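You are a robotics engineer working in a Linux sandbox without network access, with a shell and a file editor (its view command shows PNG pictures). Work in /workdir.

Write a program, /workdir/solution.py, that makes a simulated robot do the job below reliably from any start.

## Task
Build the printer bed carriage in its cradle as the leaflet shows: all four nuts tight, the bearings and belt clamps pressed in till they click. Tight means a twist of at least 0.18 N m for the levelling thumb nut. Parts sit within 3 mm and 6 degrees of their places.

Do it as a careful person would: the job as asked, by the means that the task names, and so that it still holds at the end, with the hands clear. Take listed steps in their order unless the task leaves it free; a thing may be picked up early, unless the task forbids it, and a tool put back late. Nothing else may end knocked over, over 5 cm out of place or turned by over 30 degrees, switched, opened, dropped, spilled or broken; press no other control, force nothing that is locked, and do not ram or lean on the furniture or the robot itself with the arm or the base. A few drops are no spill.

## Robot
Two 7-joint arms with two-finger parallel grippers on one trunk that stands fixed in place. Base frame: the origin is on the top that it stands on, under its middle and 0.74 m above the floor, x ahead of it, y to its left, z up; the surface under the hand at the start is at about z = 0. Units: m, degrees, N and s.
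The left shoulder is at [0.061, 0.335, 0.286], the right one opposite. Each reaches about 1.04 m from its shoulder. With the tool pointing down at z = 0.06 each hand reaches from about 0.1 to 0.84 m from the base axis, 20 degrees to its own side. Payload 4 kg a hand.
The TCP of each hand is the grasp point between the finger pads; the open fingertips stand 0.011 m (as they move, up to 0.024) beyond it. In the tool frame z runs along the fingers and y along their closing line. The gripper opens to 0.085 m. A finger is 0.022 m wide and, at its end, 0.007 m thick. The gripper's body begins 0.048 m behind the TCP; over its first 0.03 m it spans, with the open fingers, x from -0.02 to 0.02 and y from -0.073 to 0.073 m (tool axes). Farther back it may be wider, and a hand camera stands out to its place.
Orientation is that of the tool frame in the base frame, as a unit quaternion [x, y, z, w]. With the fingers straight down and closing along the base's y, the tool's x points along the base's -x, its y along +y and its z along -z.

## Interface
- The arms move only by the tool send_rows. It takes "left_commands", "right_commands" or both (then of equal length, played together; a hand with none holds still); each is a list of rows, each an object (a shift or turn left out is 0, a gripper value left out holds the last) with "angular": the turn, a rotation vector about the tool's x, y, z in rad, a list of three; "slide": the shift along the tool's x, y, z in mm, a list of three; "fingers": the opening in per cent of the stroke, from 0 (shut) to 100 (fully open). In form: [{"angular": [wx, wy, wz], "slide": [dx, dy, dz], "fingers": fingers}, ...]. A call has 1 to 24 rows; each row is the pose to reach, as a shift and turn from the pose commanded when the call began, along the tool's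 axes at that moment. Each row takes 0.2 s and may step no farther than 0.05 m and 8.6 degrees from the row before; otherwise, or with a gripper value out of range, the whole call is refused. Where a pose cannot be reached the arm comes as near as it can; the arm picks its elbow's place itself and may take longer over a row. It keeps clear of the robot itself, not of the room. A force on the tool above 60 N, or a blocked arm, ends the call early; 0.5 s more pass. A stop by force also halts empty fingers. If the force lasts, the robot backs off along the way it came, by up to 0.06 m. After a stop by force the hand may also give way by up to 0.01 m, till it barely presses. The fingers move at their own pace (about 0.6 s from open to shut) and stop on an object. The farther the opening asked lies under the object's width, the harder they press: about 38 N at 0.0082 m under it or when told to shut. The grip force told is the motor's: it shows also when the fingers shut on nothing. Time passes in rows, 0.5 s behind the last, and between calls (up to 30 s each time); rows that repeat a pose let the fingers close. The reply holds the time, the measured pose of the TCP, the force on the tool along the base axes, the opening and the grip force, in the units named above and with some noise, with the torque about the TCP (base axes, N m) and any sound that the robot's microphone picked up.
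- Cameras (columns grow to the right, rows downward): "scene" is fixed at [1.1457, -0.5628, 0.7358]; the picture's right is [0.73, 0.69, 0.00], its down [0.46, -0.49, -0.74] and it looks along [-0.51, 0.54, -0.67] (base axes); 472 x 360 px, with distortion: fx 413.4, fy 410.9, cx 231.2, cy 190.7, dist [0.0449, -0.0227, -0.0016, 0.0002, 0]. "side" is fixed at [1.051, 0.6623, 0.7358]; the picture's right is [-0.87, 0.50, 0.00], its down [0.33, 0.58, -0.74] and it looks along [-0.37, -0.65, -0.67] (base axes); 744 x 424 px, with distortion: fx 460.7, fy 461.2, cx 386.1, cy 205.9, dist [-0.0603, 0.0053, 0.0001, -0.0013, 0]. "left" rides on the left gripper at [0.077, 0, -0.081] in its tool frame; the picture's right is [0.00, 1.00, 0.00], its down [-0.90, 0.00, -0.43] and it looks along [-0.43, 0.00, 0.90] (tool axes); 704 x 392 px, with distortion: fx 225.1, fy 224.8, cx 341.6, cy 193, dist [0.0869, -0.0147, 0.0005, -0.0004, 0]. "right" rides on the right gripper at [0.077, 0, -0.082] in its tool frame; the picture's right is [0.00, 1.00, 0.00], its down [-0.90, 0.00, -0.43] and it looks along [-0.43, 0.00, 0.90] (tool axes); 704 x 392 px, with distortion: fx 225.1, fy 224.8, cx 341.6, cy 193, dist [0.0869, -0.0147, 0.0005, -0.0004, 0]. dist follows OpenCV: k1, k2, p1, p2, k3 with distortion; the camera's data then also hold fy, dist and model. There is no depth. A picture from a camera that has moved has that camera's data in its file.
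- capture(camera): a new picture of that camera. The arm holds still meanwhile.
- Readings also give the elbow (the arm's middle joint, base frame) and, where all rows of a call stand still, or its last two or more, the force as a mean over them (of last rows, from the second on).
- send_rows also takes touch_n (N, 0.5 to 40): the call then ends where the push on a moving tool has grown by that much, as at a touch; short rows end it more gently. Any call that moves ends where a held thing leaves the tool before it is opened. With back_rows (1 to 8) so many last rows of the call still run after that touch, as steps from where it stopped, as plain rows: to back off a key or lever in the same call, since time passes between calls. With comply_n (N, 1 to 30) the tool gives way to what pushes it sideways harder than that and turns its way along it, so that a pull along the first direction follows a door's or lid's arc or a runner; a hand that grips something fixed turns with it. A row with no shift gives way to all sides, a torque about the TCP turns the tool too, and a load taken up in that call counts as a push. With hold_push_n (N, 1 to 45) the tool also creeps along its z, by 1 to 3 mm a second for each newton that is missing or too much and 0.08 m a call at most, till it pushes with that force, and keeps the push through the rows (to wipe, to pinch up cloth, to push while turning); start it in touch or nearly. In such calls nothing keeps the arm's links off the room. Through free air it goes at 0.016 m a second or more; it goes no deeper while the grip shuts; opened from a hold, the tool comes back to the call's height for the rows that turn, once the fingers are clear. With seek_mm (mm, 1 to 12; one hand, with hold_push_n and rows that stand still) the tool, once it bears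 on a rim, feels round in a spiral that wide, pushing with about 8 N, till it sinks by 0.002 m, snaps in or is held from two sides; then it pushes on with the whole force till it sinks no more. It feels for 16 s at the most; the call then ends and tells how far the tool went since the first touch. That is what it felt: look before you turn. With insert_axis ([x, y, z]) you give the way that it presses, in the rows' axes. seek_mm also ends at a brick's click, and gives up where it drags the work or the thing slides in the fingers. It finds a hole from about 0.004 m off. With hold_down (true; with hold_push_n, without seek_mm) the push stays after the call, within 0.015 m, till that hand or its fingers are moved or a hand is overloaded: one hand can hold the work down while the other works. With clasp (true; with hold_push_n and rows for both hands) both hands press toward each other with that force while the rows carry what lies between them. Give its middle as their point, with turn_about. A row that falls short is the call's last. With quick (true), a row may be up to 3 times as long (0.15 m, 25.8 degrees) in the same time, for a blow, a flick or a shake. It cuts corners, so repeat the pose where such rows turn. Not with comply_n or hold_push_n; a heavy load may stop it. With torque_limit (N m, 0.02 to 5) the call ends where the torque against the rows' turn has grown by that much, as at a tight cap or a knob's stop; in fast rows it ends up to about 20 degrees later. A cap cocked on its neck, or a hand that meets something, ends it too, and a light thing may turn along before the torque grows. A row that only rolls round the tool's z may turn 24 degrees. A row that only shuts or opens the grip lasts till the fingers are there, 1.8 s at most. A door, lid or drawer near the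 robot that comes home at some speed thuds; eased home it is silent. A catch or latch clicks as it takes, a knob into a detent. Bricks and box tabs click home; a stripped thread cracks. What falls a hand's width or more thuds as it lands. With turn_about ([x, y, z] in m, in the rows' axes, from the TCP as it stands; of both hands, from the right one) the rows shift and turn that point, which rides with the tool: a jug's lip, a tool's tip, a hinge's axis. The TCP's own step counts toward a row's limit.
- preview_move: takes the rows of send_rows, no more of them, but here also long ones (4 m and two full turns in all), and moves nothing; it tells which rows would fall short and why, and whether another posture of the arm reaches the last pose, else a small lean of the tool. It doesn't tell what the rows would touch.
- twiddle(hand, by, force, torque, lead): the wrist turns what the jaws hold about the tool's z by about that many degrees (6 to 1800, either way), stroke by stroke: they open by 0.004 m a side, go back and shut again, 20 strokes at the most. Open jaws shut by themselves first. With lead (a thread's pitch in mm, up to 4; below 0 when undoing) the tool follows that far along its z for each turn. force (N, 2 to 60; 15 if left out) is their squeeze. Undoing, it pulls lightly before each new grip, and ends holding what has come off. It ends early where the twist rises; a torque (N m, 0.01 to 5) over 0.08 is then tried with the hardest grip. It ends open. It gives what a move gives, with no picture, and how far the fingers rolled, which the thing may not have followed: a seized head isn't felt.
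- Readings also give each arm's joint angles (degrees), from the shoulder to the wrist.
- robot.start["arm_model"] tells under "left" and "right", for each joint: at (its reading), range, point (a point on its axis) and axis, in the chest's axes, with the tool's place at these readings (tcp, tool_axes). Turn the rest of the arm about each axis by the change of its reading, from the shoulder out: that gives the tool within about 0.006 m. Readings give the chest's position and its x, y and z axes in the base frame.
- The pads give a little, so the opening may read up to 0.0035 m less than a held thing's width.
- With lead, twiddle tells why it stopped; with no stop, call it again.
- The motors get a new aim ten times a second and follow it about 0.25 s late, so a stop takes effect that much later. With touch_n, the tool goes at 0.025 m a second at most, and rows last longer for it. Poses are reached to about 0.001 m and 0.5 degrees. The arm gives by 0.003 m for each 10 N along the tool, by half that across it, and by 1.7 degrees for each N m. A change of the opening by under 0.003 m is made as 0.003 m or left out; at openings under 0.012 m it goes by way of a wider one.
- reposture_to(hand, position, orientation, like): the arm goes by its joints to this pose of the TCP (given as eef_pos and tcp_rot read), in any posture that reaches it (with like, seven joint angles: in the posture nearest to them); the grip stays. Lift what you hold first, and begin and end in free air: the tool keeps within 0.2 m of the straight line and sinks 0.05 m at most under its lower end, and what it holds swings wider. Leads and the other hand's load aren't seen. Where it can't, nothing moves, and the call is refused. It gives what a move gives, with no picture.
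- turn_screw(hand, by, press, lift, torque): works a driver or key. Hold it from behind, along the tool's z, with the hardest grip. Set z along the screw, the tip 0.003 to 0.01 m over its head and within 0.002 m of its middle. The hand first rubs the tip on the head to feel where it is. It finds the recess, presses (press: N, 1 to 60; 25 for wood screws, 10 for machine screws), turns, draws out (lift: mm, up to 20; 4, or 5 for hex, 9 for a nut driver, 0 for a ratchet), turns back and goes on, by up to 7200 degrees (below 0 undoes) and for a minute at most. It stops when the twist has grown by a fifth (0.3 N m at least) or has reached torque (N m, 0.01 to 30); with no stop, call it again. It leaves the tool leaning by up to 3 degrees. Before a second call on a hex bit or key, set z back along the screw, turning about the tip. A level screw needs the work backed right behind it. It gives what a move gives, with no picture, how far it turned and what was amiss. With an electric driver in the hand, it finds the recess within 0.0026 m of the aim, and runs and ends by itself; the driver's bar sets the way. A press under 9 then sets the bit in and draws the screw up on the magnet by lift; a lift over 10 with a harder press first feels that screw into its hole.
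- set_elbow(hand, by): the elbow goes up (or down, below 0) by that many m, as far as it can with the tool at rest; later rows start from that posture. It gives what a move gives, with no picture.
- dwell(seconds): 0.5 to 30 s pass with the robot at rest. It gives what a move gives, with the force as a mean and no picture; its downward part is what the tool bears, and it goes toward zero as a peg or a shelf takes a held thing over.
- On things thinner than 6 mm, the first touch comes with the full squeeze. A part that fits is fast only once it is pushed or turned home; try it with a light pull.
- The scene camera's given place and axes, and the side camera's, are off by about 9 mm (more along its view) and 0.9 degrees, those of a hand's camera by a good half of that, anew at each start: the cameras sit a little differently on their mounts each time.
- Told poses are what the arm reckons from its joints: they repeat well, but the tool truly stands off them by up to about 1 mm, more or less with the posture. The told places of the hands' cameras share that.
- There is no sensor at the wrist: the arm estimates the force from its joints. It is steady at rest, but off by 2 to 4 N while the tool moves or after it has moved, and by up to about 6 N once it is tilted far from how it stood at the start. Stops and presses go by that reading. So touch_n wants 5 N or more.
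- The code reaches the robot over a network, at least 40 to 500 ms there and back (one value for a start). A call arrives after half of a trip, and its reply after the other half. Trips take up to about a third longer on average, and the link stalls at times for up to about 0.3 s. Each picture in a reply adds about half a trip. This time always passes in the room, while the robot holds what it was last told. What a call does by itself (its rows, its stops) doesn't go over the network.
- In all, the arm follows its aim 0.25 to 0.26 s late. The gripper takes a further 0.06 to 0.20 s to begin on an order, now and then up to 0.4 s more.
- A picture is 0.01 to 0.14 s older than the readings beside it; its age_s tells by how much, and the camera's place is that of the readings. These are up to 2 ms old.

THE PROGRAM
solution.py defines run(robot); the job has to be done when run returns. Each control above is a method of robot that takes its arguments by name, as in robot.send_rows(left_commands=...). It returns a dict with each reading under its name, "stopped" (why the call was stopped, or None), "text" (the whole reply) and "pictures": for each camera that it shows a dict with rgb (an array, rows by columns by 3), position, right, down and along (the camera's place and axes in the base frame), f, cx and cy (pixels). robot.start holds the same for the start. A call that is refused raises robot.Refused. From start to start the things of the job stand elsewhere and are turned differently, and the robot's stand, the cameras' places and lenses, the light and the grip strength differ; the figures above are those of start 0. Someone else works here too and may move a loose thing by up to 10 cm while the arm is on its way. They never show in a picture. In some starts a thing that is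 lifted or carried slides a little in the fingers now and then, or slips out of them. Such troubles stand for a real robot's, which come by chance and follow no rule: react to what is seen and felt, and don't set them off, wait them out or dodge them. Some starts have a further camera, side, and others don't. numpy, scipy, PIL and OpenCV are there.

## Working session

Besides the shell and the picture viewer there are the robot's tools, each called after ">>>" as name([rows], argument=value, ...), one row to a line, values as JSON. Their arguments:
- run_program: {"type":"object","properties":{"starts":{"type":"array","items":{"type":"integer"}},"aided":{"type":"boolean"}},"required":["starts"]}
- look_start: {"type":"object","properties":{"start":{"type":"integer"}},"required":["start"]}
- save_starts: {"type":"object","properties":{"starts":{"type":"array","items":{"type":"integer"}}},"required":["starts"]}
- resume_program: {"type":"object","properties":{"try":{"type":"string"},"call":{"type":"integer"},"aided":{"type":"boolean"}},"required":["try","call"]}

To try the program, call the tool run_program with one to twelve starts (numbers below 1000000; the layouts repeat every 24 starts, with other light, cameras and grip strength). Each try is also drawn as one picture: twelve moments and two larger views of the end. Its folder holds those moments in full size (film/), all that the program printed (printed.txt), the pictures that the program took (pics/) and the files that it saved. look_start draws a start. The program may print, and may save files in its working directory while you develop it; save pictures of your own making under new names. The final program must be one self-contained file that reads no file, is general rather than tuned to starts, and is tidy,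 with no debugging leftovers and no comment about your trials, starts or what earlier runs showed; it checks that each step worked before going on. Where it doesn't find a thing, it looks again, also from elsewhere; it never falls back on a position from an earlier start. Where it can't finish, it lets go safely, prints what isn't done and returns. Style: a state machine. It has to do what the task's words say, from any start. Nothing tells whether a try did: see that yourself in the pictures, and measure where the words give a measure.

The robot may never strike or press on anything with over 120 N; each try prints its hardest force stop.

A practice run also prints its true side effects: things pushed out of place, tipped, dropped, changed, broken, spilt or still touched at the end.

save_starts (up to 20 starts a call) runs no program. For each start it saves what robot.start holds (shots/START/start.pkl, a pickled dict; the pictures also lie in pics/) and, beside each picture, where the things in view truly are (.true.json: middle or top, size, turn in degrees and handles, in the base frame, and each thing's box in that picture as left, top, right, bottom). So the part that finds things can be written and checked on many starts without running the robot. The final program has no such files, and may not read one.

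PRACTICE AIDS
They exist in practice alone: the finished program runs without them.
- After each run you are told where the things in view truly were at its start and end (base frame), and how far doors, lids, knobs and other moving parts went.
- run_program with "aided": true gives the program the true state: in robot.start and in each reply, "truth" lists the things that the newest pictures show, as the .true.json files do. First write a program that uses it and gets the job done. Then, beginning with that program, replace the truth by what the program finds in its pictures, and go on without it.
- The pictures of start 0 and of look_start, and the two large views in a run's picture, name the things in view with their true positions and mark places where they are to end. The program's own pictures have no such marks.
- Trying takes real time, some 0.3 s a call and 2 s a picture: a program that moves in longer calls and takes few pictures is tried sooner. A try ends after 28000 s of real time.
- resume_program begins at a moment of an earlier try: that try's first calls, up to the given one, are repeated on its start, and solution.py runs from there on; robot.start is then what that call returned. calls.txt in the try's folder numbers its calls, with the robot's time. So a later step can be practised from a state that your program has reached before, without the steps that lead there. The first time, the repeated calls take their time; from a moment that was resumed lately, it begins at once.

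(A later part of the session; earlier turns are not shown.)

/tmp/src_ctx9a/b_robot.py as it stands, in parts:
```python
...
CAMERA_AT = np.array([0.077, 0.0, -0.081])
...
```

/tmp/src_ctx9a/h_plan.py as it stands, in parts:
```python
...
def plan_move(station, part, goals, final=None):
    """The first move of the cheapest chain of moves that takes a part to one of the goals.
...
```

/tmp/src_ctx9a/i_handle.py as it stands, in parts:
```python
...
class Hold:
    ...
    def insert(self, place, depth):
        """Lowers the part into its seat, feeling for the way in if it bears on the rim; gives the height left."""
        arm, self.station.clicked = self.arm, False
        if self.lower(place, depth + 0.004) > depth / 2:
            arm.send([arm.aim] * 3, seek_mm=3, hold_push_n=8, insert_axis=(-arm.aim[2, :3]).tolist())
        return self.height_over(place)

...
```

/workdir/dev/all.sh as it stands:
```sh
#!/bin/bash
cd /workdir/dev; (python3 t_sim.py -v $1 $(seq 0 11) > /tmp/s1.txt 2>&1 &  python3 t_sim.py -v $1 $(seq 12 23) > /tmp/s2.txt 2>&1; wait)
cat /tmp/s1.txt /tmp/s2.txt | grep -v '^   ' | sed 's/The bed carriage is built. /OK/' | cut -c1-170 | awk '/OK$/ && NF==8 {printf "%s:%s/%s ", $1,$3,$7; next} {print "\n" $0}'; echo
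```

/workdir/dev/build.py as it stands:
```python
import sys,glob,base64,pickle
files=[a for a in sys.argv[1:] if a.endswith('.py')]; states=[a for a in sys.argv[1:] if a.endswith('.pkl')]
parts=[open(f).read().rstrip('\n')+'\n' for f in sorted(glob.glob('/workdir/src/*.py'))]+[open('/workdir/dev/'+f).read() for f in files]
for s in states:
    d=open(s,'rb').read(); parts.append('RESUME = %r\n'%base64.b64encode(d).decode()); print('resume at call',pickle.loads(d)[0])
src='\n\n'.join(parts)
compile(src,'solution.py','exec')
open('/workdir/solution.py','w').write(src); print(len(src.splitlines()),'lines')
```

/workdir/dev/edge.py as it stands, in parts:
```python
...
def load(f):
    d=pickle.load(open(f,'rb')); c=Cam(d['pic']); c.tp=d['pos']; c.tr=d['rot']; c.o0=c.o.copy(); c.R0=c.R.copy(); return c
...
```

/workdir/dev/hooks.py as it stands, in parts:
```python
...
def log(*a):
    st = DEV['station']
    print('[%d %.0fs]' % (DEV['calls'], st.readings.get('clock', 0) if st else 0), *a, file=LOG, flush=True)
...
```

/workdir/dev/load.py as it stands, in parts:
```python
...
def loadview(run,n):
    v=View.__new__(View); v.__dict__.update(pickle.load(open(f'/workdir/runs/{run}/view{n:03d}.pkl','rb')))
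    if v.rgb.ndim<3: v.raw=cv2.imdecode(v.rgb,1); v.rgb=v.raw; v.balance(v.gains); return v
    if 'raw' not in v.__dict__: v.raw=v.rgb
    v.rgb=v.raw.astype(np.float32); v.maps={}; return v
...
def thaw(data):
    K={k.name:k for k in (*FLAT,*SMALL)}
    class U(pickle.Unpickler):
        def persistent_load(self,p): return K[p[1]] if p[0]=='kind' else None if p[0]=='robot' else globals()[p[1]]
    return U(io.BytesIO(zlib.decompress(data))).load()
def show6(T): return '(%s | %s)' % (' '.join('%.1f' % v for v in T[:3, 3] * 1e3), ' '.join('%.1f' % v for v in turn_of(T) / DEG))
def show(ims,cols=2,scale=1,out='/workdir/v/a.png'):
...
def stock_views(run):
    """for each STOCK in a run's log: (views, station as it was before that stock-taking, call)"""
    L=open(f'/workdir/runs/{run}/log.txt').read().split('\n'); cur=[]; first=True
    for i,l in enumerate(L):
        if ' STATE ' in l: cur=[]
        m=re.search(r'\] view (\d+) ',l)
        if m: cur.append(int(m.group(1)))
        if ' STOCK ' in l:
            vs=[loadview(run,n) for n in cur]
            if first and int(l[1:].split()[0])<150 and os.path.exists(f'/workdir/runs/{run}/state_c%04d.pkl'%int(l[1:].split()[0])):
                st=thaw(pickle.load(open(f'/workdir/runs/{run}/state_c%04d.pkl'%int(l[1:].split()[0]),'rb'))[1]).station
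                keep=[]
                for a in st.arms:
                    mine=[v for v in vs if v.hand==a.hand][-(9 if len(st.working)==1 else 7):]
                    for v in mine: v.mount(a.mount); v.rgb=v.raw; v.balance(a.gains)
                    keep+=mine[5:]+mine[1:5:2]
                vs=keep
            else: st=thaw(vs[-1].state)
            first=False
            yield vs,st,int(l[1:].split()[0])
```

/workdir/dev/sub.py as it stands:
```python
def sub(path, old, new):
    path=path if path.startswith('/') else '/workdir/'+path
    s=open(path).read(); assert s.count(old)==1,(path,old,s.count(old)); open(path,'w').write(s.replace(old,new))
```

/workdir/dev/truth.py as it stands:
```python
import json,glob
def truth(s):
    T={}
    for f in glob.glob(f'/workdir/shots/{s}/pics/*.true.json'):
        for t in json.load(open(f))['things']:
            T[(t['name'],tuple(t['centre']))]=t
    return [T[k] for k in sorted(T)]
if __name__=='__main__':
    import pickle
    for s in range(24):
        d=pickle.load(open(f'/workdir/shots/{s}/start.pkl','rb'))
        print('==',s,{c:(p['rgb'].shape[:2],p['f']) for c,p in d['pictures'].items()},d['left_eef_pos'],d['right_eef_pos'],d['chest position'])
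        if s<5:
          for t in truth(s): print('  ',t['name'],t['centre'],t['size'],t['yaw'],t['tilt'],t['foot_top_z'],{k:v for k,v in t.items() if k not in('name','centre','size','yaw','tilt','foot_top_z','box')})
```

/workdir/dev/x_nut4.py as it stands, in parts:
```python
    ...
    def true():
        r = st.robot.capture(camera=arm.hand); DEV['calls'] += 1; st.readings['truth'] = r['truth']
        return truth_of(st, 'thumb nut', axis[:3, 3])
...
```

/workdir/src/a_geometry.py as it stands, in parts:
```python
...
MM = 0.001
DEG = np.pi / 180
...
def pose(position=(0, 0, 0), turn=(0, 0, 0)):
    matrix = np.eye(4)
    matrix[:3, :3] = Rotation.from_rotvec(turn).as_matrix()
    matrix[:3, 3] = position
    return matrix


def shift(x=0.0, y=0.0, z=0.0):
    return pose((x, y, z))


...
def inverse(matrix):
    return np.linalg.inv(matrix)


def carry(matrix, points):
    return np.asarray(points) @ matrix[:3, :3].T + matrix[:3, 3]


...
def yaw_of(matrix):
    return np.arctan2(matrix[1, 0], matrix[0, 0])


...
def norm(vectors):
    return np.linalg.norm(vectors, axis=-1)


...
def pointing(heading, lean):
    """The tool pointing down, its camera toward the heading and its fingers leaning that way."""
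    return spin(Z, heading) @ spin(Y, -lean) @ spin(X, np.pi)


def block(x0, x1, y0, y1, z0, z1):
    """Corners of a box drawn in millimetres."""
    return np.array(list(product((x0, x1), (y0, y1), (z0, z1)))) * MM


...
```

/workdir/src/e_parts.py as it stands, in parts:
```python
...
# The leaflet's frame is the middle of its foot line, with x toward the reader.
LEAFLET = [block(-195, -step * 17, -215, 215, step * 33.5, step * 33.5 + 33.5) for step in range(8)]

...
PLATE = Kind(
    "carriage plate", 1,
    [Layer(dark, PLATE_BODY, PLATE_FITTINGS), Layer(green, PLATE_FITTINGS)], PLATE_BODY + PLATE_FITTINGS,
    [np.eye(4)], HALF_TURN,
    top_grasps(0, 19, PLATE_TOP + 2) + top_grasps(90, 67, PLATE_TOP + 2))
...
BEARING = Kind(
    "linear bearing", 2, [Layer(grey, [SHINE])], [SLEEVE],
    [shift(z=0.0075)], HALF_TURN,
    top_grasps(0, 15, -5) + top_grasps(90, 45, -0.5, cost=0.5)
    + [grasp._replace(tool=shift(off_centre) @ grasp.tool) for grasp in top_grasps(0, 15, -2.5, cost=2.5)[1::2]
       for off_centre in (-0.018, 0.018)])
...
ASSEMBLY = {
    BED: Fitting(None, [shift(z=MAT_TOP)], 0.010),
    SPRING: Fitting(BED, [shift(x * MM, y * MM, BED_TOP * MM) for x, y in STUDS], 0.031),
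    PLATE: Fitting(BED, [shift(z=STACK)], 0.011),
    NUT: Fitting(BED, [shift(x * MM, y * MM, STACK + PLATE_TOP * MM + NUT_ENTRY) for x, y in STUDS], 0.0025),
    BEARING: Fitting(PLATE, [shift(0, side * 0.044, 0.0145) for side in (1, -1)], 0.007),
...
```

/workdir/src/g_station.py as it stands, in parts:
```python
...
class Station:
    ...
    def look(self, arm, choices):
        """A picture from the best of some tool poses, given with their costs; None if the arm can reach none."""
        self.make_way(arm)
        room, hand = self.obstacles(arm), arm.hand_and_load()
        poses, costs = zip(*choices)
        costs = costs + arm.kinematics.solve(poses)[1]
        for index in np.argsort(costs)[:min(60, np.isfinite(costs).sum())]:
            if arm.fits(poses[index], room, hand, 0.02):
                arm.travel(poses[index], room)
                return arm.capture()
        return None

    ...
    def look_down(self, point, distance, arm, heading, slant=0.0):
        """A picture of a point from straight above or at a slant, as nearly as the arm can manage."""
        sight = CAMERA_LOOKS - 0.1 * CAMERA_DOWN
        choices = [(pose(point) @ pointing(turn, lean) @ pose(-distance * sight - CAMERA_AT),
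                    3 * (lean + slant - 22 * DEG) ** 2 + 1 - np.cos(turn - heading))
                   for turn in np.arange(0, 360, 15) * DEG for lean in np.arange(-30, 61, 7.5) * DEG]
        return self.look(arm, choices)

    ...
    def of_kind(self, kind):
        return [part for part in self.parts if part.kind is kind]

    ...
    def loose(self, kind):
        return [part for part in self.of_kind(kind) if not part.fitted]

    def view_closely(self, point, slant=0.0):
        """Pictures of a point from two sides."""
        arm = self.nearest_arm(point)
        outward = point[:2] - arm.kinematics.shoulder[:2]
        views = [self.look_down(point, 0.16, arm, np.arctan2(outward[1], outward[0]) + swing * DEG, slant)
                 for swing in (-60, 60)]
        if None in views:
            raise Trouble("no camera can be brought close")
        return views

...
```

```bash
cd /workdir && cat dev/sub.py && python3 - <<'E'
import sys; sys.path.insert(0,'dev')
from sub import sub
sub('src/g_station.py','''        for index in np.argsort(costs)[:min(60, np.isfinite(costs).sum())]:''','''        for index in np.argsort(costs)[:np.isfinite(costs).sum()]:''')
sub('src/g_station.py','''        choices = [(pose(point) @ pointing(turn, lean) @ pose(-distance * sight - CAMERA_AT),
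                    3 * (lean + slant - 22 * DEG) ** 2 + 1 - np.cos(turn - heading))
                   for turn in np.arange(0, 360, 15) * DEG for lean in np.arange(-30, 61, 7.5) * DEG]''',
'''        choices = [(pose(point) @ pointing(turn, lean) @ pose(-(distance + extra) * sight - CAMERA_AT),
                    3 * (lean + slant - 22 * DEG) ** 2 + 1 - np.cos(turn - heading) + 20 * extra)
                   for turn in np.arange(0, 360, 15) * DEG for lean in np.arange(-30, 61, 7.5) * DEG
                   for extra in (0.0, 0.04)]''')
E
cd dev && cat > /tmp/t2.py <<'E'
from load import *
for run,n,pt,yaw in (('029_start126',158,(405,-29,7.5),87),('029_start132',None,(415.81,-21.94,7.5),90)):
    if n is None:
        L=open(f'/workdir/runs/{run}/log.txt').read()
        i=L.index('no camera'); n=int(re.findall(r'view (\d+)',L[:i])[-1])
    v=loadview(run,n); st=thaw(v.state); point=np.array(pt)*MM
    part=min(st.loose(BEARING),key=lambda p:norm(p.middle-point))
    print(show6(part.pose))
    plate=st.of_kind(PLATE)[0]
    goals=[plate.pose@s for s in ASSEMBLY[BEARING].seats]
    for dx in (0,-0.004,0.005,0.01,0.02):
        p0=part.pose; part.pose=shift(dx)@p0
        t=time.time()
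        try: m=plan_move(st,part,goals); print(dx,carry(inverse(st.leaflet),part.middle)*1e3,m.arm.hand,m.grasp.width,m.goal,m.cost,time.time()-t)
        except Trouble as e: print(dx,carry(inverse(st.leaflet),part.middle)*1e3,e,time.time()-t)
        part.pose=p0
    show([v.raw],1)
E
PYTHONPATH=.:$PYTHONPATH python3 /tmp/t2.py
```

```text
def sub(path, old, new):
    path=path if path.startswith('/') else '/workdir/'+path
    s=open(path).read(); assert s.count(old)==1,(path,old,s.count(old)); open(path,'w').write(s.replace(old,new))
(403.8 -43.6 7.5 | -0.0 -0.0 60.9)
0 [ 13.82  -46.827   7.5  ] no hand can take the linear bearing to its place 0.5392341613769531
-0.004 [  9.822 -46.958   7.5  ] no hand can take the linear bearing to its place 0.5420002937316895
0.005 [ 18.817 -46.662   7.5  ] left 0.015 None 8.524728386763812 0.6085128784179688
0.01 [ 23.814 -46.497   7.5  ] left 0.015 0 4.029324436226122 0.413837194442749
0.02 [ 33.809 -46.168   7.5  ] left 0.015 1 1.4 0.08708453178405762
(415.8 -21.9 7.5 | 0.0 -0.0 123.8)
0 [ 10.842 -94.909   7.5  ] no hand can take the linear bearing to its place 0.5451884269714355
-0.004 [  6.842 -94.896   7.5  ] no hand can take the linear bearing to its place 0.5469930171966553
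0.005 [ 15.842 -94.926   7.5  ] right 0.015 None 7.977708448941787 0.5812492370605469
0.01 [ 20.841 -94.942   7.5  ] left 0.015 None 7.800000000000001 0.5987608432769775
0.02 [ 30.841 -94.976   7.5  ] left 0.015 1 1.4 0.08051633834838867
```

View /workdir/v/a.png

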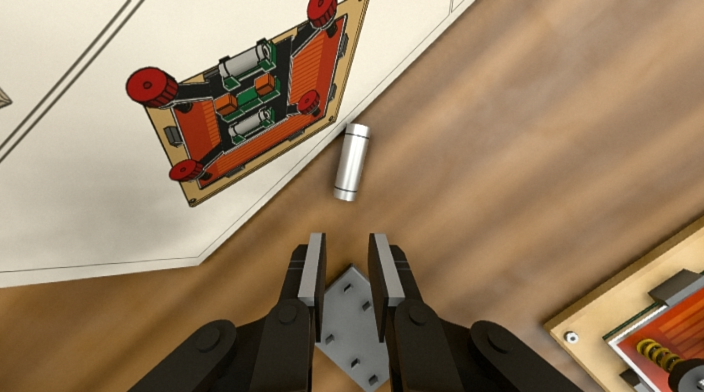

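```bash
cd /workdir && python3 - <<'E'
import json,glob
f=sorted(glob.glob('shots/0/pics/*scene*.true.json')+glob.glob('shots/0/*scene*.true.json'))
print(f)
for t in json.load(open(f[0])) if isinstance(json.load(open(f[0])),list) else json.load(open(f[0]))['things']:
    if 'leaf' in t['name'] or 'stand' in t['name']: print(t)
E
grep -n "INJECTED\|RESULT\|^\[[0-9]* [0-9]*s\] TRUE" runs/029_start126/log.txt | cut -c1-330 | sed -n 1,40p | grep -v TRUE
```

```text
['shots/0/pics/000_scene.true.json']
{'name': 'leaflet', 'centre': [0.288, 0.066, 0.133], 'size': [0.42, 0.193, 0.265], 'yaw': 91.0, 'tilt': 0, 'foot_top_z': [0.0, 0.265], 'box': [80, 28, 237, 181]}
558:[526 1098s] INJECTED DROP linear bearing [629.6   6.3  94.6] in cradle frame [-13.84  59.93  94.6 ]
585:[556 1164s] RESULT linear bearing [] attempts 1 ok
620:[589 1242s] INJECTED DROP thumb nut [719.9  33.4  99.3] in cradle frame [ 13.08 -30.42  99.3 ]
648:[620 1316s] RESULT thumb nut [] attempts 1 ok
741:[711 1495s] INJECTED DROP belt clamp [690.1  42.6  95.1] in cradle frame [22.34 -0.64 95.1 ]
815:[784 1660s] RESULT belt clamp [('clamp', [117, 11, 17], 90)] attempts 1 ok
848:[815 1736s] INJECTED DROP linear bearing [620.5   3.9  95.5] in cradle frame [-16.23  69.04  95.5 ]
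875:[845 1802s] RESULT linear bearing [] attempts 1 ok
905:[873 1864s] INJECTED DROP thumb nut [750.9 106.   87.7] in cradle frame [ 85.62 -61.56  87.7 ]
932:[903 1930s] RESULT thumb nut [] attempts 1 ok
1046:[1017 2172s] INJECTED DROP belt clamp [688.9  -4.5  92.3] in cradle frame [-24.76   0.66  92.3 ]
1123:[1095 2339s] RESULT belt clamp [('clamp', [-12, 17, 47], 0)] attempts 1 ok
```

```bash
cd /workdir && python3 - <<'E'
import sys; sys.path.insert(0,'dev')
from sub import sub
sub('src/e_parts.py','''LEAFLET = [block(-195, -step * 17, -215, 215, step * 33.5, step * 33.5 + 33.5) for step in range(8)]''',
'''LEAFLET_STEPS = (0, 6, 14, 24, 40, 64, 96, 132, 172, 218, 268)
LEAFLET = [block(-195, -low / 2, -215, 215, low, high) for low, high in zip(LEAFLET_STEPS, LEAFLET_STEPS[1:])]''')
E
cd dev; PYTHONPATH=.:$PYTHONPATH python3 /tmp/t2.py; cat > /tmp/t3.py <<'E'
from load import *
import json
for run in sorted(glob.glob('/workdir/runs/027_*')):
    f=sorted(glob.glob(run+'/state_c*'))[0]; st=thaw(pickle.load(open(f,'rb'))[1]).station
    s=int(run.split('start')[1])%24
    g=glob.glob(f'/workdir/shots/{s}/pics/*scene*.true.json')
    if not g or st.leaflet is None: print(run,g,st.leaflet); continue
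    T=json.load(open(g[0])); T=T if isinstance(T,list) else T['things']
    t=[t for t in T if 'leaf' in t['name']]
    if t: print(s,carry(inverse(st.leaflet),t[0]['centre'])*1e3,t[0]['size'],t[0]['yaw'],yaw_of(st.leaflet)/DEG)
E
PYTHONPATH=.:$PYTHONPATH python3 /tmp/t3.py
```

```text
(403.8 -43.6 7.5 | -0.0 -0.0 60.9)
0 [ 13.82  -46.827   7.5  ] left 0.015 None 8.533587918836993 0.6714086532592773
-0.004 [  9.822 -46.958   7.5  ] left 0.015 None 10.505440171682995 0.6131277084350586
0.005 [ 18.817 -46.662   7.5  ] left 0.015 0 4.050035952191877 0.4285869598388672
0.01 [ 23.814 -46.497   7.5  ] left 0.015 1 1.5101425311445935 0.12385797500610352
0.02 [ 33.809 -46.168   7.5  ] left 0.015 1 1.4 0.08740949630737305
(415.8 -21.9 7.5 | 0.0 -0.0 123.8)
0 [ 10.842 -94.909   7.5  ] right 0.015 None 8.643402617150969 0.6465864181518555
-0.004 [  6.842 -94.896   7.5  ] no hand can take the linear bearing to its place 0.571094274520874
0.005 [ 15.842 -94.926   7.5  ] left 0.015 None 7.800000000000001 0.6055028438568115
0.01 [ 20.841 -94.942   7.5  ] right 0.015 1 2.6258223479599145 0.23099803924560547
0.02 [ 30.841 -94.976   7.5  ] left 0.015 1 1.4 0.08762502670288086
17 [-91.061  -0.655 133.   ] [0.42, 0.193, 0.265] 90.0 0.08145078784638698
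18 [-93.696  -1.538 133.   ] [0.42, 0.193, 0.265] 88.0 -2.0814135941939633
20 [-93.082  -0.671 133.   ] [0.42, 0.193, 0.265] 88.0 -1.9498759723836363
22 [-91.461  -2.575 133.   ] [0.42, 0.193, 0.265] 89.0 -1.0333858508836595
23 [-91.855   1.316 133.   ] [0.42, 0.193, 0.265] 86.0 -3.0205878546773026
1 [-93.785   0.979 133.   ] [0.42, 0.193, 0.265] 90.0 0.02699144598515853
4 [-92.765  17.078 133.   ] [0.42, 0.193, 0.265] 87.0 -2.1642803434290947
7 [-92.363   2.063 133.   ] [0.42, 0.193, 0.265] 86.0 -3.9519838321688305
8 [-91.844   2.647 133.   ] [0.42, 0.193, 0.265] 92.0 1.9257440603394531
9 [-92.665  -2.125 133.   ] [0.42, 0.193, 0.265] 91.0 1.128155914951312
12 [-93.088  -1.931 133.   ] [0.42, 0.193, 0.265] 90.0 1.0783910886304853
14 [-89.577   0.194 133.   ] [0.42, 0.193, 0.265] 89.0 -1.0113789683029017
```

```bash
cd /workdir && timeout 500 dev/all.sh 2>&1 | tail -26 | cut -c1-160; python3 dev/build.py hooks.py x_job.py; cat dev/sum.py
```

```text
0:21/17 1:22/18 2:23/22 3:23/21 4:21/18 5:22/19 6:23/21 7:26/15 8:21/19 9:23/19 10:22/19 11:22/19 12:23/18 13:22/18 14:21/18 15:22/19 16:23/21 17:20/18 18:21/19
2102 lines
# sum.py run-prefix [-v]
import glob,sys,re
for d in sorted(glob.glob(f'/workdir/runs/{sys.argv[1]}*'),key=lambda d:int(d.split('start')[1])):
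    try: L=open(d+'/log.txt').read().split('\n')
    except Exception: print(d,'no log'); continue
    ins=[l.split('INSERT ')[1].split(' off')[0].split() for l in L if 'INSERT' in l]
    g=[int(m) for l in L for m in re.findall(r' g(\d+) ',l)]
    print('==',d.split('/')[-1],L[-2][:60] if len(L)>1 else '','| grip',max(g or [0]),'| moves',sum('PLAN' in l for l in L),'seeks',sum("'seek_mm'" in l for l in L))
    print('   ins',' '.join(i[-2][:2]+i[-1] for i in ins),'| nuts',' '.join(re.search(r'turns (\S+)',l).group(1)+'/'+l.split(' |')[0].split()[-1] for l in L if 'TIGHTEN' in l))
    for l in L:
        if 'TROUBLE' in l or 'Error' in l or ('heard' in l and 'snap' not in l): print('   ',l[:20] if 'heard' in l else '', l[l.index('heard'):][:60] if 'heard' in l else l[:130])
```

```bash
cd /workdir && timeout 500 dev/all.sh 2>&1 | tail -5 | cut -c150-600
```

```text
16 18:21/17 19:22/17 20:22/19 21:23/20 22:22/19 23:23/19 
```

>>> run_program(starts=[141,142,143,144,145,146,147,148,149,150,151,152], aided=true)

```text
start 141: the program ran to its end; ended at 2596 s after 1277 calls; force stops 0; side effects: none; picture: runs/030_start141/film.png
truly, at the start (base frame, m): heated bed middle [0.718, -0.383, 0.017], turned 85.0 degrees; levelling spring middle [0.443, -0.188, 0.01], turned 89.0 degrees; levelling spring middle [0.551, -0.105, 0.01], turned 173.0 degrees; levelling spring middle [0.711, -0.149, 0.01], turned -84.0 degrees; levelling spring middle [0.52, -0.287, 0.01], turned -127.0 degrees; carriage plate middle [0.761, 0.293, 0.009], turned 82.0 degrees; levelling thumb nut middle [0.612, 0.227, 0.007], turned 71.0 degrees; levelling thumb nut middle [0.507, 0.15, 0.007], turned 167.0 degrees; levelling thumb nut middle [0.631, 0.163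, 0.007], turned 16.0 degrees; levelling thumb nut middle [0.711, 0.459, 0.007], turned 176.0 degrees; linear bearing middle [0.784, 0.046, 0.017], turned 70.0 degrees; belt clamp middle [0.616, 0.474, 0.008], turned 58.0 degrees; linear bearing middle [0.676, -0.226, 0.008], turned -81.0 degrees; belt clamp middle [0.629, 0.342, 0.008], turned 156.0 degrees; leaflet middle [0.319, 0.049, 0.133], turned 91.0 degrees; bearing rest middle [0.505, -0.195, 0.006], turned 90.0 degrees
truly, at the end (base frame, m): heated bed middle [0.69, 0.02, 0.027], turned 89.0 degrees; levelling spring middle [0.629, 0.107, 0.023], turned 84.0 degrees; levelling spring middle [0.626, -0.064, 0.023], turned 170.0 degrees; carriage plate middle [0.691, 0.021, 0.042], turned 89.0 degrees; levelling thumb nut middle [0.628, 0.106, 0.043], turned -29.0 degrees; levelling thumb nut middle [0.754, 0.104, 0.043], turned 93.0 degrees; levelling thumb nut middle [0.752, -0.066, 0.043], turned -42.0 degrees; levelling thumb nut middle [0.626, -0.064, 0.043], turned 145.0 degrees; linear bearing middle [0.735, 0.02, 0.048], turned 89.0 degrees; belt clamp middle [0.691, 0.044, 0.047], turned 89.0 degrees; linear bearing middle [0.647, 0.021, 0.048], turned -91.0 degrees; belt clamp middle [0.69, -0.002, 0.047], turned -91.0 degrees; small stock carton middle [0.26, 0.66, 0.045], turned 87.0 degrees; small stock carton middle [0.26, 0.42, 0.045], turned 90.0 degrees; tapered face pane middle [0.568, 0.826, 0.08], turned 86.0 degrees
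The bed carriage is built.

start 142: the program ran to its end; ended at 2288 s after 1112 calls; force stops 0; side effects: none; picture: runs/030_start142/film.png
truly, at the start (base frame, m): heated bed middle [0.711, -0.228, 0.017], turned 97.0 degrees; levelling spring middle [0.391, -0.013, 0.01], turned -36.0 degrees; levelling spring middle [0.532, -0.334, 0.01], turned -51.0 degrees; levelling spring middle [0.58, -0.307, 0.01], turned -62.0 degrees; levelling spring middle [0.389, 0.108, 0.01], turned 58.0 degrees; carriage plate middle [0.712, 0.354, 0.009], turned -85.0 degrees; levelling thumb nut middle [0.434, -0.016, 0.007], turned 87.0 degrees; levelling thumb nut middle [0.404, 0.342, 0.007], turned 58.0 degrees; levelling thumb nut middle [0.563, 0.196, 0.007], turned 40.0 degrees; levelling thumb nut middle [0.451, 0.127, 0.007], turned -177.0 degrees; linear bearing middle [0.58, -0.148, 0.008], turned -135.0 degrees; belt clamp middle [0.51, -0.026, 0.008], turned 35.0 degrees; linear bearing middle [0.382, -0.181, 0.012], turned 7.0 degrees; belt clamp middle [0.597, 0.401, 0.008], turned 5.0 degrees; leaflet middle [0.244, -0.005, 0.133], turned 89.0 degrees; bearing rest middle [0.436, -0.15, 0.006], turned 96.0 degrees
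truly, at the end (base frame, m): heated bed middle [0.64, 0.02, 0.027], turned 89.0 degrees; levelling spring middle [0.578, 0.105, 0.023], turned -129.0 degrees; levelling spring middle [0.701, -0.066, 0.023], turned 9.0 degrees; levelling spring middle [0.577, -0.064, 0.023], turned -118.0 degrees; levelling spring middle [0.704, 0.105, 0.023], turned 152.0 degrees; carriage plate middle [0.64, 0.02, 0.042], turned -91.0 degrees; levelling thumb nut middle [0.702, -0.066, 0.043], turned -13.0 degrees; levelling thumb nut middle [0.576, -0.064, 0.043], turned 79.0 degrees; levelling thumb nut middle [0.578, 0.106, 0.043], turned -15.0 degrees; levelling thumb nut middle [0.704, 0.104, 0.043], turned 113.0 degrees; linear bearing middle [0.596, 0.021, 0.048], turned -91.0 degrees; belt clamp middle [0.639, -0.003, 0.047], turned -91.0 degrees; linear bearing middle [0.684, 0.02, 0.048], turned 89.0 degrees; belt clamp middle [0.64, 0.043, 0.047], turned -91.0 degrees; small stock carton middle [0.21, 0.66, 0.045], turned 87.0 degrees; small stock carton middle [0.21, 0.42, 0.045], turned 90.0 degrees
The bed carriage is built.

start 143: the program ran to its end; ended at 2464 s after 1211 calls; force stops 0; side effects: none; picture: runs/030_start143/film.png
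truly, at the start (base frame, m): heated bed middle [0.702, -0.28, 0.017], turned 18.0 degrees; levelling spring middle [0.635, -0.486, 0.01], turned 61.0 degrees; levelling spring middle [0.53, -0.247, 0.01], turned -26.0 degrees; levelling spring middle [0.756, 0.078, 0.01], turned 175.0 degrees; levelling spring middle [0.531, -0.166, 0.01], turned 171.0 degrees; carriage plate middle [0.701, 0.286, 0.009], turned 104.0 degrees; levelling thumb nut middle [0.465, 0.345, 0.007], turned -123.0 degrees; levelling thumb nut middle [0.516, 0.127, 0.007], turned 91.0 degrees; levelling thumb nut middle [0.494, 0.054, 0.007], turned 22.0 degrees; levelling thumb nut middle [0.392, 0.193, 0.007], turned -62.0 degrees; linear bearing middle [0.454, -0.064, 0.008], turned -117.0 degrees; belt clamp middle [0.654, 0.105, 0.008], turned -60.0 degrees; linear bearing middle [0.538, -0.3, 0.008], turned 20.0 degrees; belt clamp middle [0.529, -0.05, 0.008], turned 10.0 degrees; leaflet middle [0.289, -0.122, 0.133], turned 86.0 degrees; bearing rest middle [0.455, -0.245, 0.006], turned 90.0 degrees
truly, at the end (base frame, m): heated bed middle [0.64, -0.03, 0.027], turned 89.0 degrees; levelling spring middle [0.702, -0.115, 0.023], turned 9.0 degrees; levelling spring middle [0.576, -0.114, 0.023], turned -152.0 degrees; levelling spring middle [0.704, 0.054, 0.023], turned 95.0 degrees; levelling spring middle [0.578, 0.055, 0.023], turned 85.0 degrees; carriage plate middle [0.641, -0.03, 0.042], turned 89.0 degrees; levelling thumb nut middle [0.576, -0.114, 0.043], turned -166.0 degrees; levelling thumb nut middle [0.578, 0.056, 0.043], turned -25.0 degrees; levelling thumb nut middle [0.702, -0.116, 0.043], turned -7.0 degrees; levelling thumb nut middle [0.704, 0.054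, 0.043], turned -165.0 degrees; linear bearing middle [0.597, -0.029, 0.048], turned -91.0 degrees; belt clamp middle [0.641, -0.007, 0.047], turned 89.0 degrees; linear bearing middle [0.685, -0.03, 0.048], turned -91.0 degrees; belt clamp middle [0.64, -0.053, 0.047], turned -91.0 degrees; small stock carton middle [0.21, 0.61, 0.045], turned 87.0 degrees; tapered face pane middle [0.518, 0.776, 0.08], turned 86.0 degrees
The bed carriage is built.

start 144: the program ran to its end; ended at 2479 s after 1133 calls; force stops 0; side effects: none; picture: runs/030_start144/film.png
truly, at the start (base frame, m): heated bed middle [0.745, -0.249, 0.017], turned 92.0 degrees; levelling spring middle [0.621, -0.111, 0.01], turned -41.0 degrees; levelling spring middle [0.575, 0.116, 0.01], turned -86.0 degrees; levelling spring middle [0.595, -0.251, 0.01], turned 16.0 degrees; levelling spring middle [0.542, -0.29, 0.01], turned -25.0 degrees; carriage plate middle [0.687, 0.358, 0.009], turned 1.0 degrees; levelling thumb nut middle [0.493, 0.234, 0.007], turned 101.0 degrees; levelling thumb nut middle [0.474, 0.076, 0.007], turned 55.0 degrees; levelling thumb nut middle [0.498, 0.39, 0.007], turned -35.0 degrees; levelling thumb nut middle [0.517, 0.164, 0.007], turned 167.0 degrees; linear bearing middle [0.472, -0.034, 0.008], turned 153.0 degrees; belt clamp middle [0.839, 0.19, 0.008], turned 72.0 degrees; linear bearing middle [0.491, -0.374, 0.008], turned 101.0 degrees; belt clamp middle [0.565, -0.025, 0.008], turned -10.0 degrees; bearing rest middle [0.505, -0.145, 0.006], turned 90.0 degrees; leaflet middle [0.288, 0.066, 0.133], turned 91.0 degrees
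truly, at the end (base frame, m): heated bed middle [0.69, 0.07, 0.027], turned 90.0 degrees; levelling spring middle [0.628, -0.014, 0.023], turned -102.0 degrees; levelling spring middle [0.628, 0.155, 0.023], turned -176.0 degrees; levelling spring middle [0.754, -0.015, 0.023], turned -30.0 degrees; levelling spring middle [0.754, 0.155, 0.023], turned -36.0 degrees; carriage plate middle [0.691, 0.071, 0.042], turned -90.0 degrees; levelling thumb nut middle [0.627, 0.155, 0.043], turned -25.0 degrees; levelling thumb nut middle [0.753, 0.155, 0.043], turned 144.0 degrees; levelling thumb nut middle [0.627, -0.015, 0.043], turned 151.0 degrees; levelling thumb nut middle [0.753, -0.015, 0.043], turned 82.0 degrees; linear bearing middle [0.647, 0.071, 0.048], turned 90.0 degrees; belt clamp middle [0.691, 0.094, 0.047], turned 89.0 degrees; linear bearing middle [0.735, 0.07, 0.048], turned 90.0 degrees; belt clamp middle [0.691, 0.048, 0.047], turned 89.0 degrees; small stock carton middle [0.26, 0.47, 0.045], turned 90.0 degrees; small stock carton middle [0.26, 0.71, 0.045], turned 87.0 degrees
The bed carriage is built.

start 145: the program ran to its end; ended at 2454 s after 1159 calls; force stops 0; side effects: none; picture: runs/030_start145/film.png
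truly, at the start (base frame, m): heated bed middle [0.749, -0.397, 0.017], turned -1.0 degrees; levelling spring middle [0.525, -0.349, 0.01], turned 124.0 degrees; levelling spring middle [0.624, -0.308, 0.01], turned 102.0 degrees; levelling spring middle [0.449, -0.33, 0.01], turned 16.0 degrees; levelling spring middle [0.732, -0.532, 0.01], turned -65.0 degrees; carriage plate middle [0.819, 0.166, 0.009], turned 90.0 degrees; levelling thumb nut middle [0.604, -0.142, 0.007], turned 63.0 degrees; levelling thumb nut middle [0.689, 0.094, 0.007], turned -45.0 degrees; levelling thumb nut middle [0.56, -0.047, 0.007], turned 29.0 degrees; levelling thumb nut middle [0.691, 0.344, 0.007], turned 138.0 degrees; linear bearing middle [0.54, -0.119, 0.008], turned 161.0 degrees; belt clamp middle [0.47, -0.15, 0.008], turned 128.0 degrees; linear bearing middle [0.689, -0.142, 0.018], turned 142.0 degrees; belt clamp middle [0.676, 0.174, 0.008], turned -43.0 degrees; bearing rest middle [0.555, -0.295, 0.006], turned 90.0 degrees; leaflet middle [0.334, -0.075, 0.133], turned 90.0 degrees
truly, at the end (base frame, m): heated bed middle [0.74, -0.08, 0.027], turned 89.0 degrees; levelling spring middle [0.679, 0.006, 0.023], turned -148.0 degrees; levelling spring middle [0.676, -0.164, 0.023], turned 27.0 degrees; levelling spring middle [0.804, 0.003, 0.023], turned 10.0 degrees; levelling spring middle [0.803, -0.166, 0.023], turned -46.0 degrees; carriage plate middle [0.74, -0.08, 0.042], turned 89.0 degrees; levelling thumb nut middle [0.802, -0.166, 0.043], turned -9.0 degrees; levelling thumb nut middle [0.678, 0.005, 0.043], turned -82.0 degrees; levelling thumb nut middle [0.804, 0.004, 0.043], turned -42.0 degrees; levelling thumb nut middle [0.676, -0.165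, 0.043], turned 130.0 degrees; linear bearing middle [0.696, -0.079, 0.048], turned -91.0 degrees; belt clamp middle [0.74, -0.103, 0.047], turned 89.0 degrees; linear bearing middle [0.784, -0.081, 0.048], turned 89.0 degrees; belt clamp middle [0.741, -0.057, 0.047], turned 89.0 degrees; small stock carton middle [0.31, 0.56, 0.045], turned 87.0 degrees; small stock carton middle [0.31, 0.32, 0.045], turned 90.0 degrees
The bed carriage is built.

start 146: the program ran to its end; ended at 2427 s after 1135 calls; force stops 0; side effects: none; picture: runs/030_start146/film.png
truly, at the start (base frame, m): heated bed middle [0.686, -0.161, 0.017], turned 92.0 degrees; levelling spring middle [0.58, -0.115, 0.01], turned 68.0 degrees; levelling spring middle [0.371, -0.213, 0.01], turned 155.0 degrees; levelling spring middle [0.543, -0.146, 0.01], turned 163.0 degrees; levelling spring middle [0.523, -0.014, 0.01], turned 179.0 degrees; carriage plate middle [0.709, 0.357, 0.009], turned -6.0 degrees; levelling thumb nut middle [0.553, 0.25, 0.007], turned -105.0 degrees; levelling thumb nut middle [0.663, 0.222, 0.007], turned -166.0 degrees; levelling thumb nut middle [0.513, 0.386, 0.007], turned -122.0 degrees; levelling thumb nut middle [0.452, 0.451, 0.007], turned 102.0 degrees; linear bearing middle [0.487, 0.276, 0.008], turned -166.0 degrees; belt clamp middle [0.714, 0.209, 0.008], turned 64.0 degrees; linear bearing middle [0.488, 0.17, 0.008], turned 46.0 degrees; belt clamp middle [0.549, 0.448, 0.008], turned -47.0 degrees; bearing rest middle [0.455, -0.145, 0.006], turned 90.0 degrees; leaflet middle [0.265, 0.083, 0.133], turned 86.0 degrees
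truly, at the end (base frame, m): heated bed middle [0.64, 0.07, 0.027], turned 90.0 degrees; levelling spring middle [0.577, -0.014, 0.023], turned -5.0 degrees; levelling spring middle [0.703, -0.015, 0.023], turned 97.0 degrees; levelling spring middle [0.577, 0.155, 0.023], turned 43.0 degrees; levelling spring middle [0.702, 0.156, 0.023], turned 91.0 degrees; carriage plate middle [0.64, 0.07, 0.042], turned 90.0 degrees; levelling thumb nut middle [0.577, 0.155, 0.043], turned 121.0 degrees; levelling thumb nut middle [0.703, -0.015, 0.043], turned -174.0 degrees; levelling thumb nut middle [0.703, 0.155, 0.043], turned 177.0 degrees; levelling thumb nut middle [0.577, -0.015, 0.043], turned 65.0 degrees; linear bearing middle [0.684, 0.07, 0.048], turned -90.0 degrees; belt clamp middle [0.64, 0.047, 0.047], turned -90.0 degrees; linear bearing middle [0.596, 0.07, 0.048], turned -90.0 degrees; belt clamp middle [0.64, 0.093, 0.047], turned 90.0 degrees; small stock carton middle [0.21, 0.47, 0.045], turned 90.0 degrees; small stock carton middle [0.21, 0.71, 0.045], turned 87.0 degrees
The bed carriage is built.

start 147: the program ran to its end; ended at 2799 s after 1226 calls; force stops 0; side effects: none; picture: runs/030_start147/film.png
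truly, at the start (base frame, m): heated bed middle [0.762, -0.301, 0.017], turned 99.0 degrees; levelling spring middle [0.499, -0.328, 0.01], turned -110.0 degrees; levelling spring middle [0.747, -0.161, 0.01], turned -67.0 degrees; levelling spring middle [0.533, -0.013, 0.01], turned 179.0 degrees; levelling spring middle [0.584, 0.035, 0.01], turned 130.0 degrees; carriage plate middle [0.722, 0.193, 0.009], turned -7.0 degrees; levelling thumb nut middle [0.465, -0.11, 0.007], turned 132.0 degrees; levelling thumb nut middle [0.806, 0.002, 0.007], turned 175.0 degrees; levelling thumb nut middle [0.487, -0.002, 0.007], turned 95.0 degrees; levelling thumb nut middle [0.792, 0.343, 0.007], turned -63.0 degrees; linear bearing middle [0.605, -0.305, 0.008], turned 104.0 degrees; belt clamp middle [0.515, 0.218, 0.008], turned -77.0 degrees; linear bearing middle [0.575, -0.121, 0.008], turned 91.0 degrees; belt clamp middle [0.446, 0.347, 0.008], turned -88.0 degrees; leaflet middle [0.292, -0.027, 0.133], turned 89.0 degrees; bearing rest middle [0.505, -0.245, 0.006], turned 90.0 degrees
truly, at the end (base frame, m): heated bed middle [0.689, -0.031, 0.027], turned 90.0 degrees; levelling spring middle [0.753, 0.054, 0.023], turned -95.0 degrees; levelling spring middle [0.753, -0.116, 0.023], turned -172.0 degrees; levelling spring middle [0.627, -0.116, 0.023], turned 103.0 degrees; levelling spring middle [0.627, 0.055, 0.023], turned 98.0 degrees; carriage plate middle [0.69, -0.031, 0.042], turned 90.0 degrees; levelling thumb nut middle [0.626, -0.116, 0.043], turned 177.0 degrees; levelling thumb nut middle [0.752, -0.116, 0.043], turned 174.0 degrees; levelling thumb nut middle [0.626, 0.054, 0.043], turned 170.0 degrees; levelling thumb nut middle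 [0.752, 0.054, 0.043], turned -155.0 degrees; linear bearing middle [0.734, -0.031, 0.048], turned 90.0 degrees; belt clamp middle [0.69, -0.054, 0.047], turned -90.0 degrees; linear bearing middle [0.646, -0.031, 0.048], turned 89.0 degrees; belt clamp middle [0.69, -0.008, 0.047], turned -90.0 degrees; small stock carton middle [0.26, 0.61, 0.045], turned 87.0 degrees; small stock carton middle [0.26, 0.37, 0.045], turned 90.0 degrees
The bed carriage is built.

start 148: the program ran to its end; ended at 2524 s after 1222 calls; force stops 0; side effects: none; picture: runs/030_start148/film.png
truly, at the start (base frame, m): heated bed middle [0.782, -0.268, 0.017], turned 91.0 degrees; levelling spring middle [0.663, -0.302, 0.01], turned 173.0 degrees; levelling spring middle [0.646, -0.339, 0.01], turned 139.0 degrees; levelling spring middle [0.587, 0.04, 0.01], turned -173.0 degrees; levelling spring middle [0.561, 0.125, 0.01], turned -142.0 degrees; carriage plate middle [0.776, 0.22, 0.009], turned 73.0 degrees; levelling thumb nut middle [0.611, 0.291, 0.007], turned 121.0 degrees; levelling thumb nut middle [0.504, 0.213, 0.007], turned -160.0 degrees; levelling thumb nut middle [0.518, 0.049, 0.007], turned 111.0 degrees; levelling thumb nut middle [0.58, 0.229, 0.007], turned -164.0 degrees; linear bearing middle [0.554, -0.01, 0.008], turned 87.0 degrees; belt clamp middle [0.468, 0.353, 0.008], turned -130.0 degrees; linear bearing middle [0.538, -0.153, 0.008], turned -19.0 degrees; belt clamp middle [0.645, 0.181, 0.008], turned -157.0 degrees; leaflet middle [0.346, -0.073, 0.133], turned 87.0 degrees; bearing rest middle [0.555, -0.245, 0.006], turned 90.0 degrees
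truly, at the end (base frame, m): heated bed middle [0.74, -0.031, 0.027], turned 90.0 degrees; levelling spring middle [0.677, -0.115, 0.023], turned 97.0 degrees; levelling spring middle [0.803, -0.116, 0.023], turned 63.0 degrees; levelling spring middle [0.677, 0.055, 0.023], turned 94.0 degrees; levelling spring middle [0.804, 0.055, 0.023], turned -84.0 degrees; carriage plate middle [0.74, -0.03, 0.042], turned 90.0 degrees; levelling thumb nut middle [0.803, 0.054, 0.043], turned -171.0 degrees; levelling thumb nut middle [0.676, -0.116, 0.043], turned 116.0 degrees; levelling thumb nut middle [0.802, -0.116, 0.043], turned 132.0 degrees; levelling thumb nut middle [0.677, 0.054, 0.043], turned 113.0 degrees; linear bearing middle [0.696, -0.03, 0.048], turned 90.0 degrees; belt clamp middle [0.741, -0.007, 0.047], turned -90.0 degrees; linear bearing middle [0.784, -0.031, 0.048], turned -90.0 degrees; belt clamp middle [0.74, -0.053, 0.047], turned 89.0 degrees; small stock carton middle [0.31, 0.61, 0.045], turned 87.0 degrees; small stock carton middle [0.31, 0.37, 0.045], turned 90.0 degrees
The bed carriage is built.

start 149: the program ran to its end; ended at 2806 s after 1376 calls; force stops 0; side effects: none; picture: runs/030_start149/film.png
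truly, at the start (base frame, m): heated bed middle [0.764, -0.263, 0.017], turned -15.0 degrees; levelling spring middle [0.55, -0.013, 0.01], turned -81.0 degrees; levelling spring middle [0.567, -0.18, 0.01], turned -28.0 degrees; levelling spring middle [0.616, -0.18, 0.01], turned 70.0 degrees; levelling spring middle [0.684, -0.433, 0.01], turned 9.0 degrees; carriage plate middle [0.72, 0.32, 0.009], turned 92.0 degrees; levelling thumb nut middle [0.587, 0.336, 0.007], turned 155.0 degrees; levelling thumb nut middle [0.555, 0.054, 0.007], turned 14.0 degrees; levelling thumb nut middle [0.448, 0.226, 0.007], turned -4.0 degrees; levelling thumb nut middle [0.483, 0.281, 0.007], turned -93.0 degrees; linear bearing middle [0.743, -0.013, 0.018], turned -173.0 degrees; belt clamp middle [0.642, 0.177, 0.008], turned 166.0 degrees; linear bearing middle [0.527, -0.31, 0.008], turned -178.0 degrees; belt clamp middle [0.725, 0.133, 0.008], turned 168.0 degrees; leaflet middle [0.39, -0.072, 0.133], turned 89.0 degrees; bearing rest middle [0.555, -0.245, 0.006], turned 90.0 degrees
truly, at the end (base frame, m): heated bed middle [0.74, -0.03, 0.027], turned -91.0 degrees; levelling spring middle [0.802, -0.116, 0.023], turned 172.0 degrees; levelling spring middle [0.679, 0.056, 0.023], turned -77.0 degrees; levelling spring middle [0.676, -0.114, 0.023], turned 2.0 degrees; levelling spring middle [0.805, 0.054, 0.023], turned 98.0 degrees; carriage plate middle [0.74, -0.029, 0.042], turned 89.0 degrees; levelling thumb nut middle [0.804, 0.055, 0.043], turned 38.0 degrees; levelling thumb nut middle [0.802, -0.115, 0.043], turned -74.0 degrees; levelling thumb nut middle [0.678, 0.056, 0.043], turned -104.0 degrees; levelling thumb nut middle [0.676, -0.114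, 0.043], turned -9.0 degrees; linear bearing middle [0.696, -0.029, 0.048], turned -91.0 degrees; belt clamp middle [0.741, -0.006, 0.047], turned -91.0 degrees; linear bearing middle [0.784, -0.03, 0.048], turned -91.0 degrees; belt clamp middle [0.74, -0.052, 0.047], turned 89.0 degrees; small stock carton middle [0.31, 0.61, 0.045], turned 87.0 degrees; small stock carton middle [0.31, 0.37, 0.045], turned 90.0 degrees
The bed carriage is built.

start 150: the program ran to its end; ended at 2358 s after 1167 calls; force stops 0; side effects: none; picture: runs/030_start150/film.png
truly, at the start (base frame, m): heated bed middle [0.709, -0.235, 0.017], turned -74.0 degrees; levelling spring middle [0.527, -0.005, 0.01], turned -104.0 degrees; levelling spring middle [0.541, -0.344, 0.01], turned -17.0 degrees; levelling spring middle [0.562, -0.13, 0.01], turned 104.0 degrees; levelling spring middle [0.826, 0.019, 0.01], turned -42.0 degrees; carriage plate middle [0.663, 0.359, 0.009], turned 67.0 degrees; levelling thumb nut middle [0.53, 0.185, 0.007], turned -73.0 degrees; levelling thumb nut middle [0.771, 0.171, 0.007], turned -45.0 degrees; levelling thumb nut middle [0.441, 0.43, 0.007], turned -106.0 degrees; levelling thumb nut middle [0.485, 0.115, 0.007], turned -118.0 degrees; linear bearing middle [0.679, 0.035, 0.018], turned -116.0 degrees; belt clamp middle [0.476, 0.217, 0.008], turned 8.0 degrees; linear bearing middle [0.477, -0.025, 0.008], turned -168.0 degrees; belt clamp middle [0.515, 0.347, 0.008], turned 4.0 degrees; leaflet middle [0.303, 0.006, 0.133], turned 88.0 degrees; bearing rest middle [0.505, -0.195, 0.006], turned 90.0 degrees
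truly, at the end (base frame, m): heated bed middle [0.69, 0.02, 0.027], turned -91.0 degrees; levelling spring middle [0.629, 0.105, 0.023], turned 165.0 degrees; levelling spring middle [0.755, 0.103, 0.023], turned -18.0 degrees; levelling spring middle [0.626, -0.064, 0.023], turned 28.0 degrees; levelling spring middle [0.752, -0.066, 0.023], turned -102.0 degrees; carriage plate middle [0.691, 0.02, 0.042], turned 89.0 degrees; levelling thumb nut middle [0.628, 0.105, 0.043], turned -133.0 degrees; levelling thumb nut middle [0.752, -0.066, 0.043], turned 17.0 degrees; levelling thumb nut middle [0.626, -0.065, 0.043], turned -132.0 degrees; levelling thumb nut middle [0.754, 0.104, 0.043], turned 167.0 degrees; linear bearing middle [0.735, 0.019, 0.048], turned -91.0 degrees; belt clamp middle [0.69, -0.003, 0.047], turned 89.0 degrees; linear bearing middle [0.647, 0.02, 0.048], turned 89.0 degrees; belt clamp middle [0.691, 0.043, 0.047], turned 89.0 degrees; small stock carton middle [0.26, 0.66, 0.045], turned 87.0 degrees; small stock carton middle [0.26, 0.42, 0.045], turned 90.0 degrees
The bed carriage is built.

start 151: the program ran to its end; ended at 2204 s after 1105 calls; force stops 0; side effects: none; picture: runs/030_start151/film.png
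truly, at the start (base frame, m): heated bed middle [0.331, -0.945, 0.017], turned 129.0 degrees; levelling spring middle [0.084, -0.903, 0.01], turned -117.0 degrees; levelling spring middle [0.061, -0.565, 0.01], turned 77.0 degrees; levelling spring middle [0.265, -0.744, 0.01], turned -19.0 degrees; levelling spring middle [0.173, -0.743, 0.01], turned 169.0 degrees; carriage plate middle [0.335, -0.323, 0.009], turned -99.0 degrees; levelling thumb nut middle [0.186, -0.375, 0.007], turned -93.0 degrees; levelling thumb nut middle [0.121, -0.219, 0.007], turned -25.0 degrees; levelling thumb nut middle [0.259, -0.153, 0.007], turned 145.0 degrees; levelling thumb nut middle [0.151, -0.104, 0.007], turned -162.0 degrees; linear bearing middle [0.292, -0.685, 0.017], turned 111.0 degrees; belt clamp middle [0.411, -0.572, 0.008], turned 1.0 degrees; linear bearing middle [0.165, -0.868, 0.008], turned -108.0 degrees; belt clamp middle [0.11, -0.47, 0.008], turned -84.0 degrees; leaflet middle [-0.09, -0.696, 0.133], turned 86.0 degrees; bearing rest middle [0.105, -0.795, 0.006], turned 90.0 degrees
truly, at the end (base frame, m): heated bed middle [0.289, -0.579, 0.027], turned 90.0 degrees; levelling spring middle [0.226, -0.493, 0.023], turned -164.0 degrees; levelling spring middle [0.353, -0.495, 0.023], turned 78.0 degrees; levelling spring middle [0.351, -0.664, 0.023], turned -4.0 degrees; levelling spring middle [0.226, -0.664, 0.023], turned 79.0 degrees; carriage plate middle [0.29, -0.58, 0.042], turned -90.0 degrees; levelling thumb nut middle [0.352, -0.664, 0.043], turned -146.0 degrees; levelling thumb nut middle [0.226, -0.494, 0.043], turned -121.0 degrees; levelling thumb nut middle [0.226, -0.664, 0.043], turned 30.0 degrees; levelling thumb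 nut middle [0.352, -0.494, 0.043], turned 101.0 degrees; linear bearing middle [0.246, -0.58, 0.048], turned -90.0 degrees; belt clamp middle [0.29, -0.603, 0.047], turned -90.0 degrees; linear bearing middle [0.334, -0.58, 0.048], turned -90.0 degrees; belt clamp middle [0.29, -0.557, 0.047], turned -90.0 degrees
The bed carriage is built.

start 152: the program ran to its end; ended at 1343 s after 606 calls; force stops 0; side effects: none; picture: runs/030_start152/film.png
truly, at the start (base frame, m): heated bed middle [0.637, -0.24, 0.017], turned 20.0 degrees; levelling spring middle [0.688, -0.378, 0.01], turned -65.0 degrees; levelling spring middle [0.458, -0.101, 0.01], turned -175.0 degrees; levelling spring middle [0.491, -0.25, 0.01], turned -165.0 degrees; levelling spring middle [0.318, -0.26, 0.01], turned 100.0 degrees; carriage plate middle [0.618, 0.352, 0.009], turned 82.0 degrees; levelling thumb nut middle [0.407, 0.231, 0.007], turned -92.0 degrees; levelling thumb nut middle [0.524, -0.038, 0.007], turned 67.0 degrees; levelling thumb nut middle [0.516, 0.126, 0.007], turned 17.0 degrees; levelling thumb nut middle [0.506, 0.2, 0.007], turned -68.0 degrees; linear bearing middle [0.406, -0.243, 0.008], turned 138.0 degrees; belt clamp middle [0.4, 0.107, 0.008], turned 74.0 degrees; linear bearing middle [0.437, -0.005, 0.008], turned 110.0 degrees; belt clamp middle [0.753, 0.14, 0.008], turned -28.0 degrees; leaflet middle [0.25, 0.046, 0.133], turned 92.0 degrees; bearing rest middle [0.455, -0.195, 0.006], turned 90.0 degrees
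truly, at the end (base frame, m): heated bed middle [0.64, 0.021, 0.027], turned 90.0 degrees; levelling spring middle [0.703, -0.065, 0.023], turned -134.0 degrees; levelling spring middle [0.577, 0.106, 0.023], turned 96.0 degrees; levelling spring middle [0.576, -0.065, 0.023], turned 130.0 degrees; levelling spring middle [0.703, 0.104, 0.023], turned 11.0 degrees; carriage plate middle [0.618, 0.352, 0.009], turned 82.0 degrees; levelling thumb nut middle [0.407, 0.231, 0.007], turned -92.0 degrees; levelling thumb nut middle [0.524, -0.038, 0.007], turned 67.0 degrees; levelling thumb nut middle [0.516, 0.126, 0.007], turned 17.0 degrees; levelling thumb nut middle [0.506, 0.2, 0.007], turned -68.0 degrees; linear bearing middle [0.406, -0.243, 0.008], turned 138.0 degrees; belt clamp middle [0.4, 0.107, 0.008], turned 74.0 degrees; linear bearing middle [0.437, -0.005, 0.008], turned 110.0 degrees; belt clamp middle [0.753, 0.14, 0.008], turned -28.0 degrees; bearing rest middle [0.455, -0.195, 0.006], turned 90.0 degrees; small stock carton middle [0.21, 0.66, 0.045], turned 87.0 degrees
too many
```

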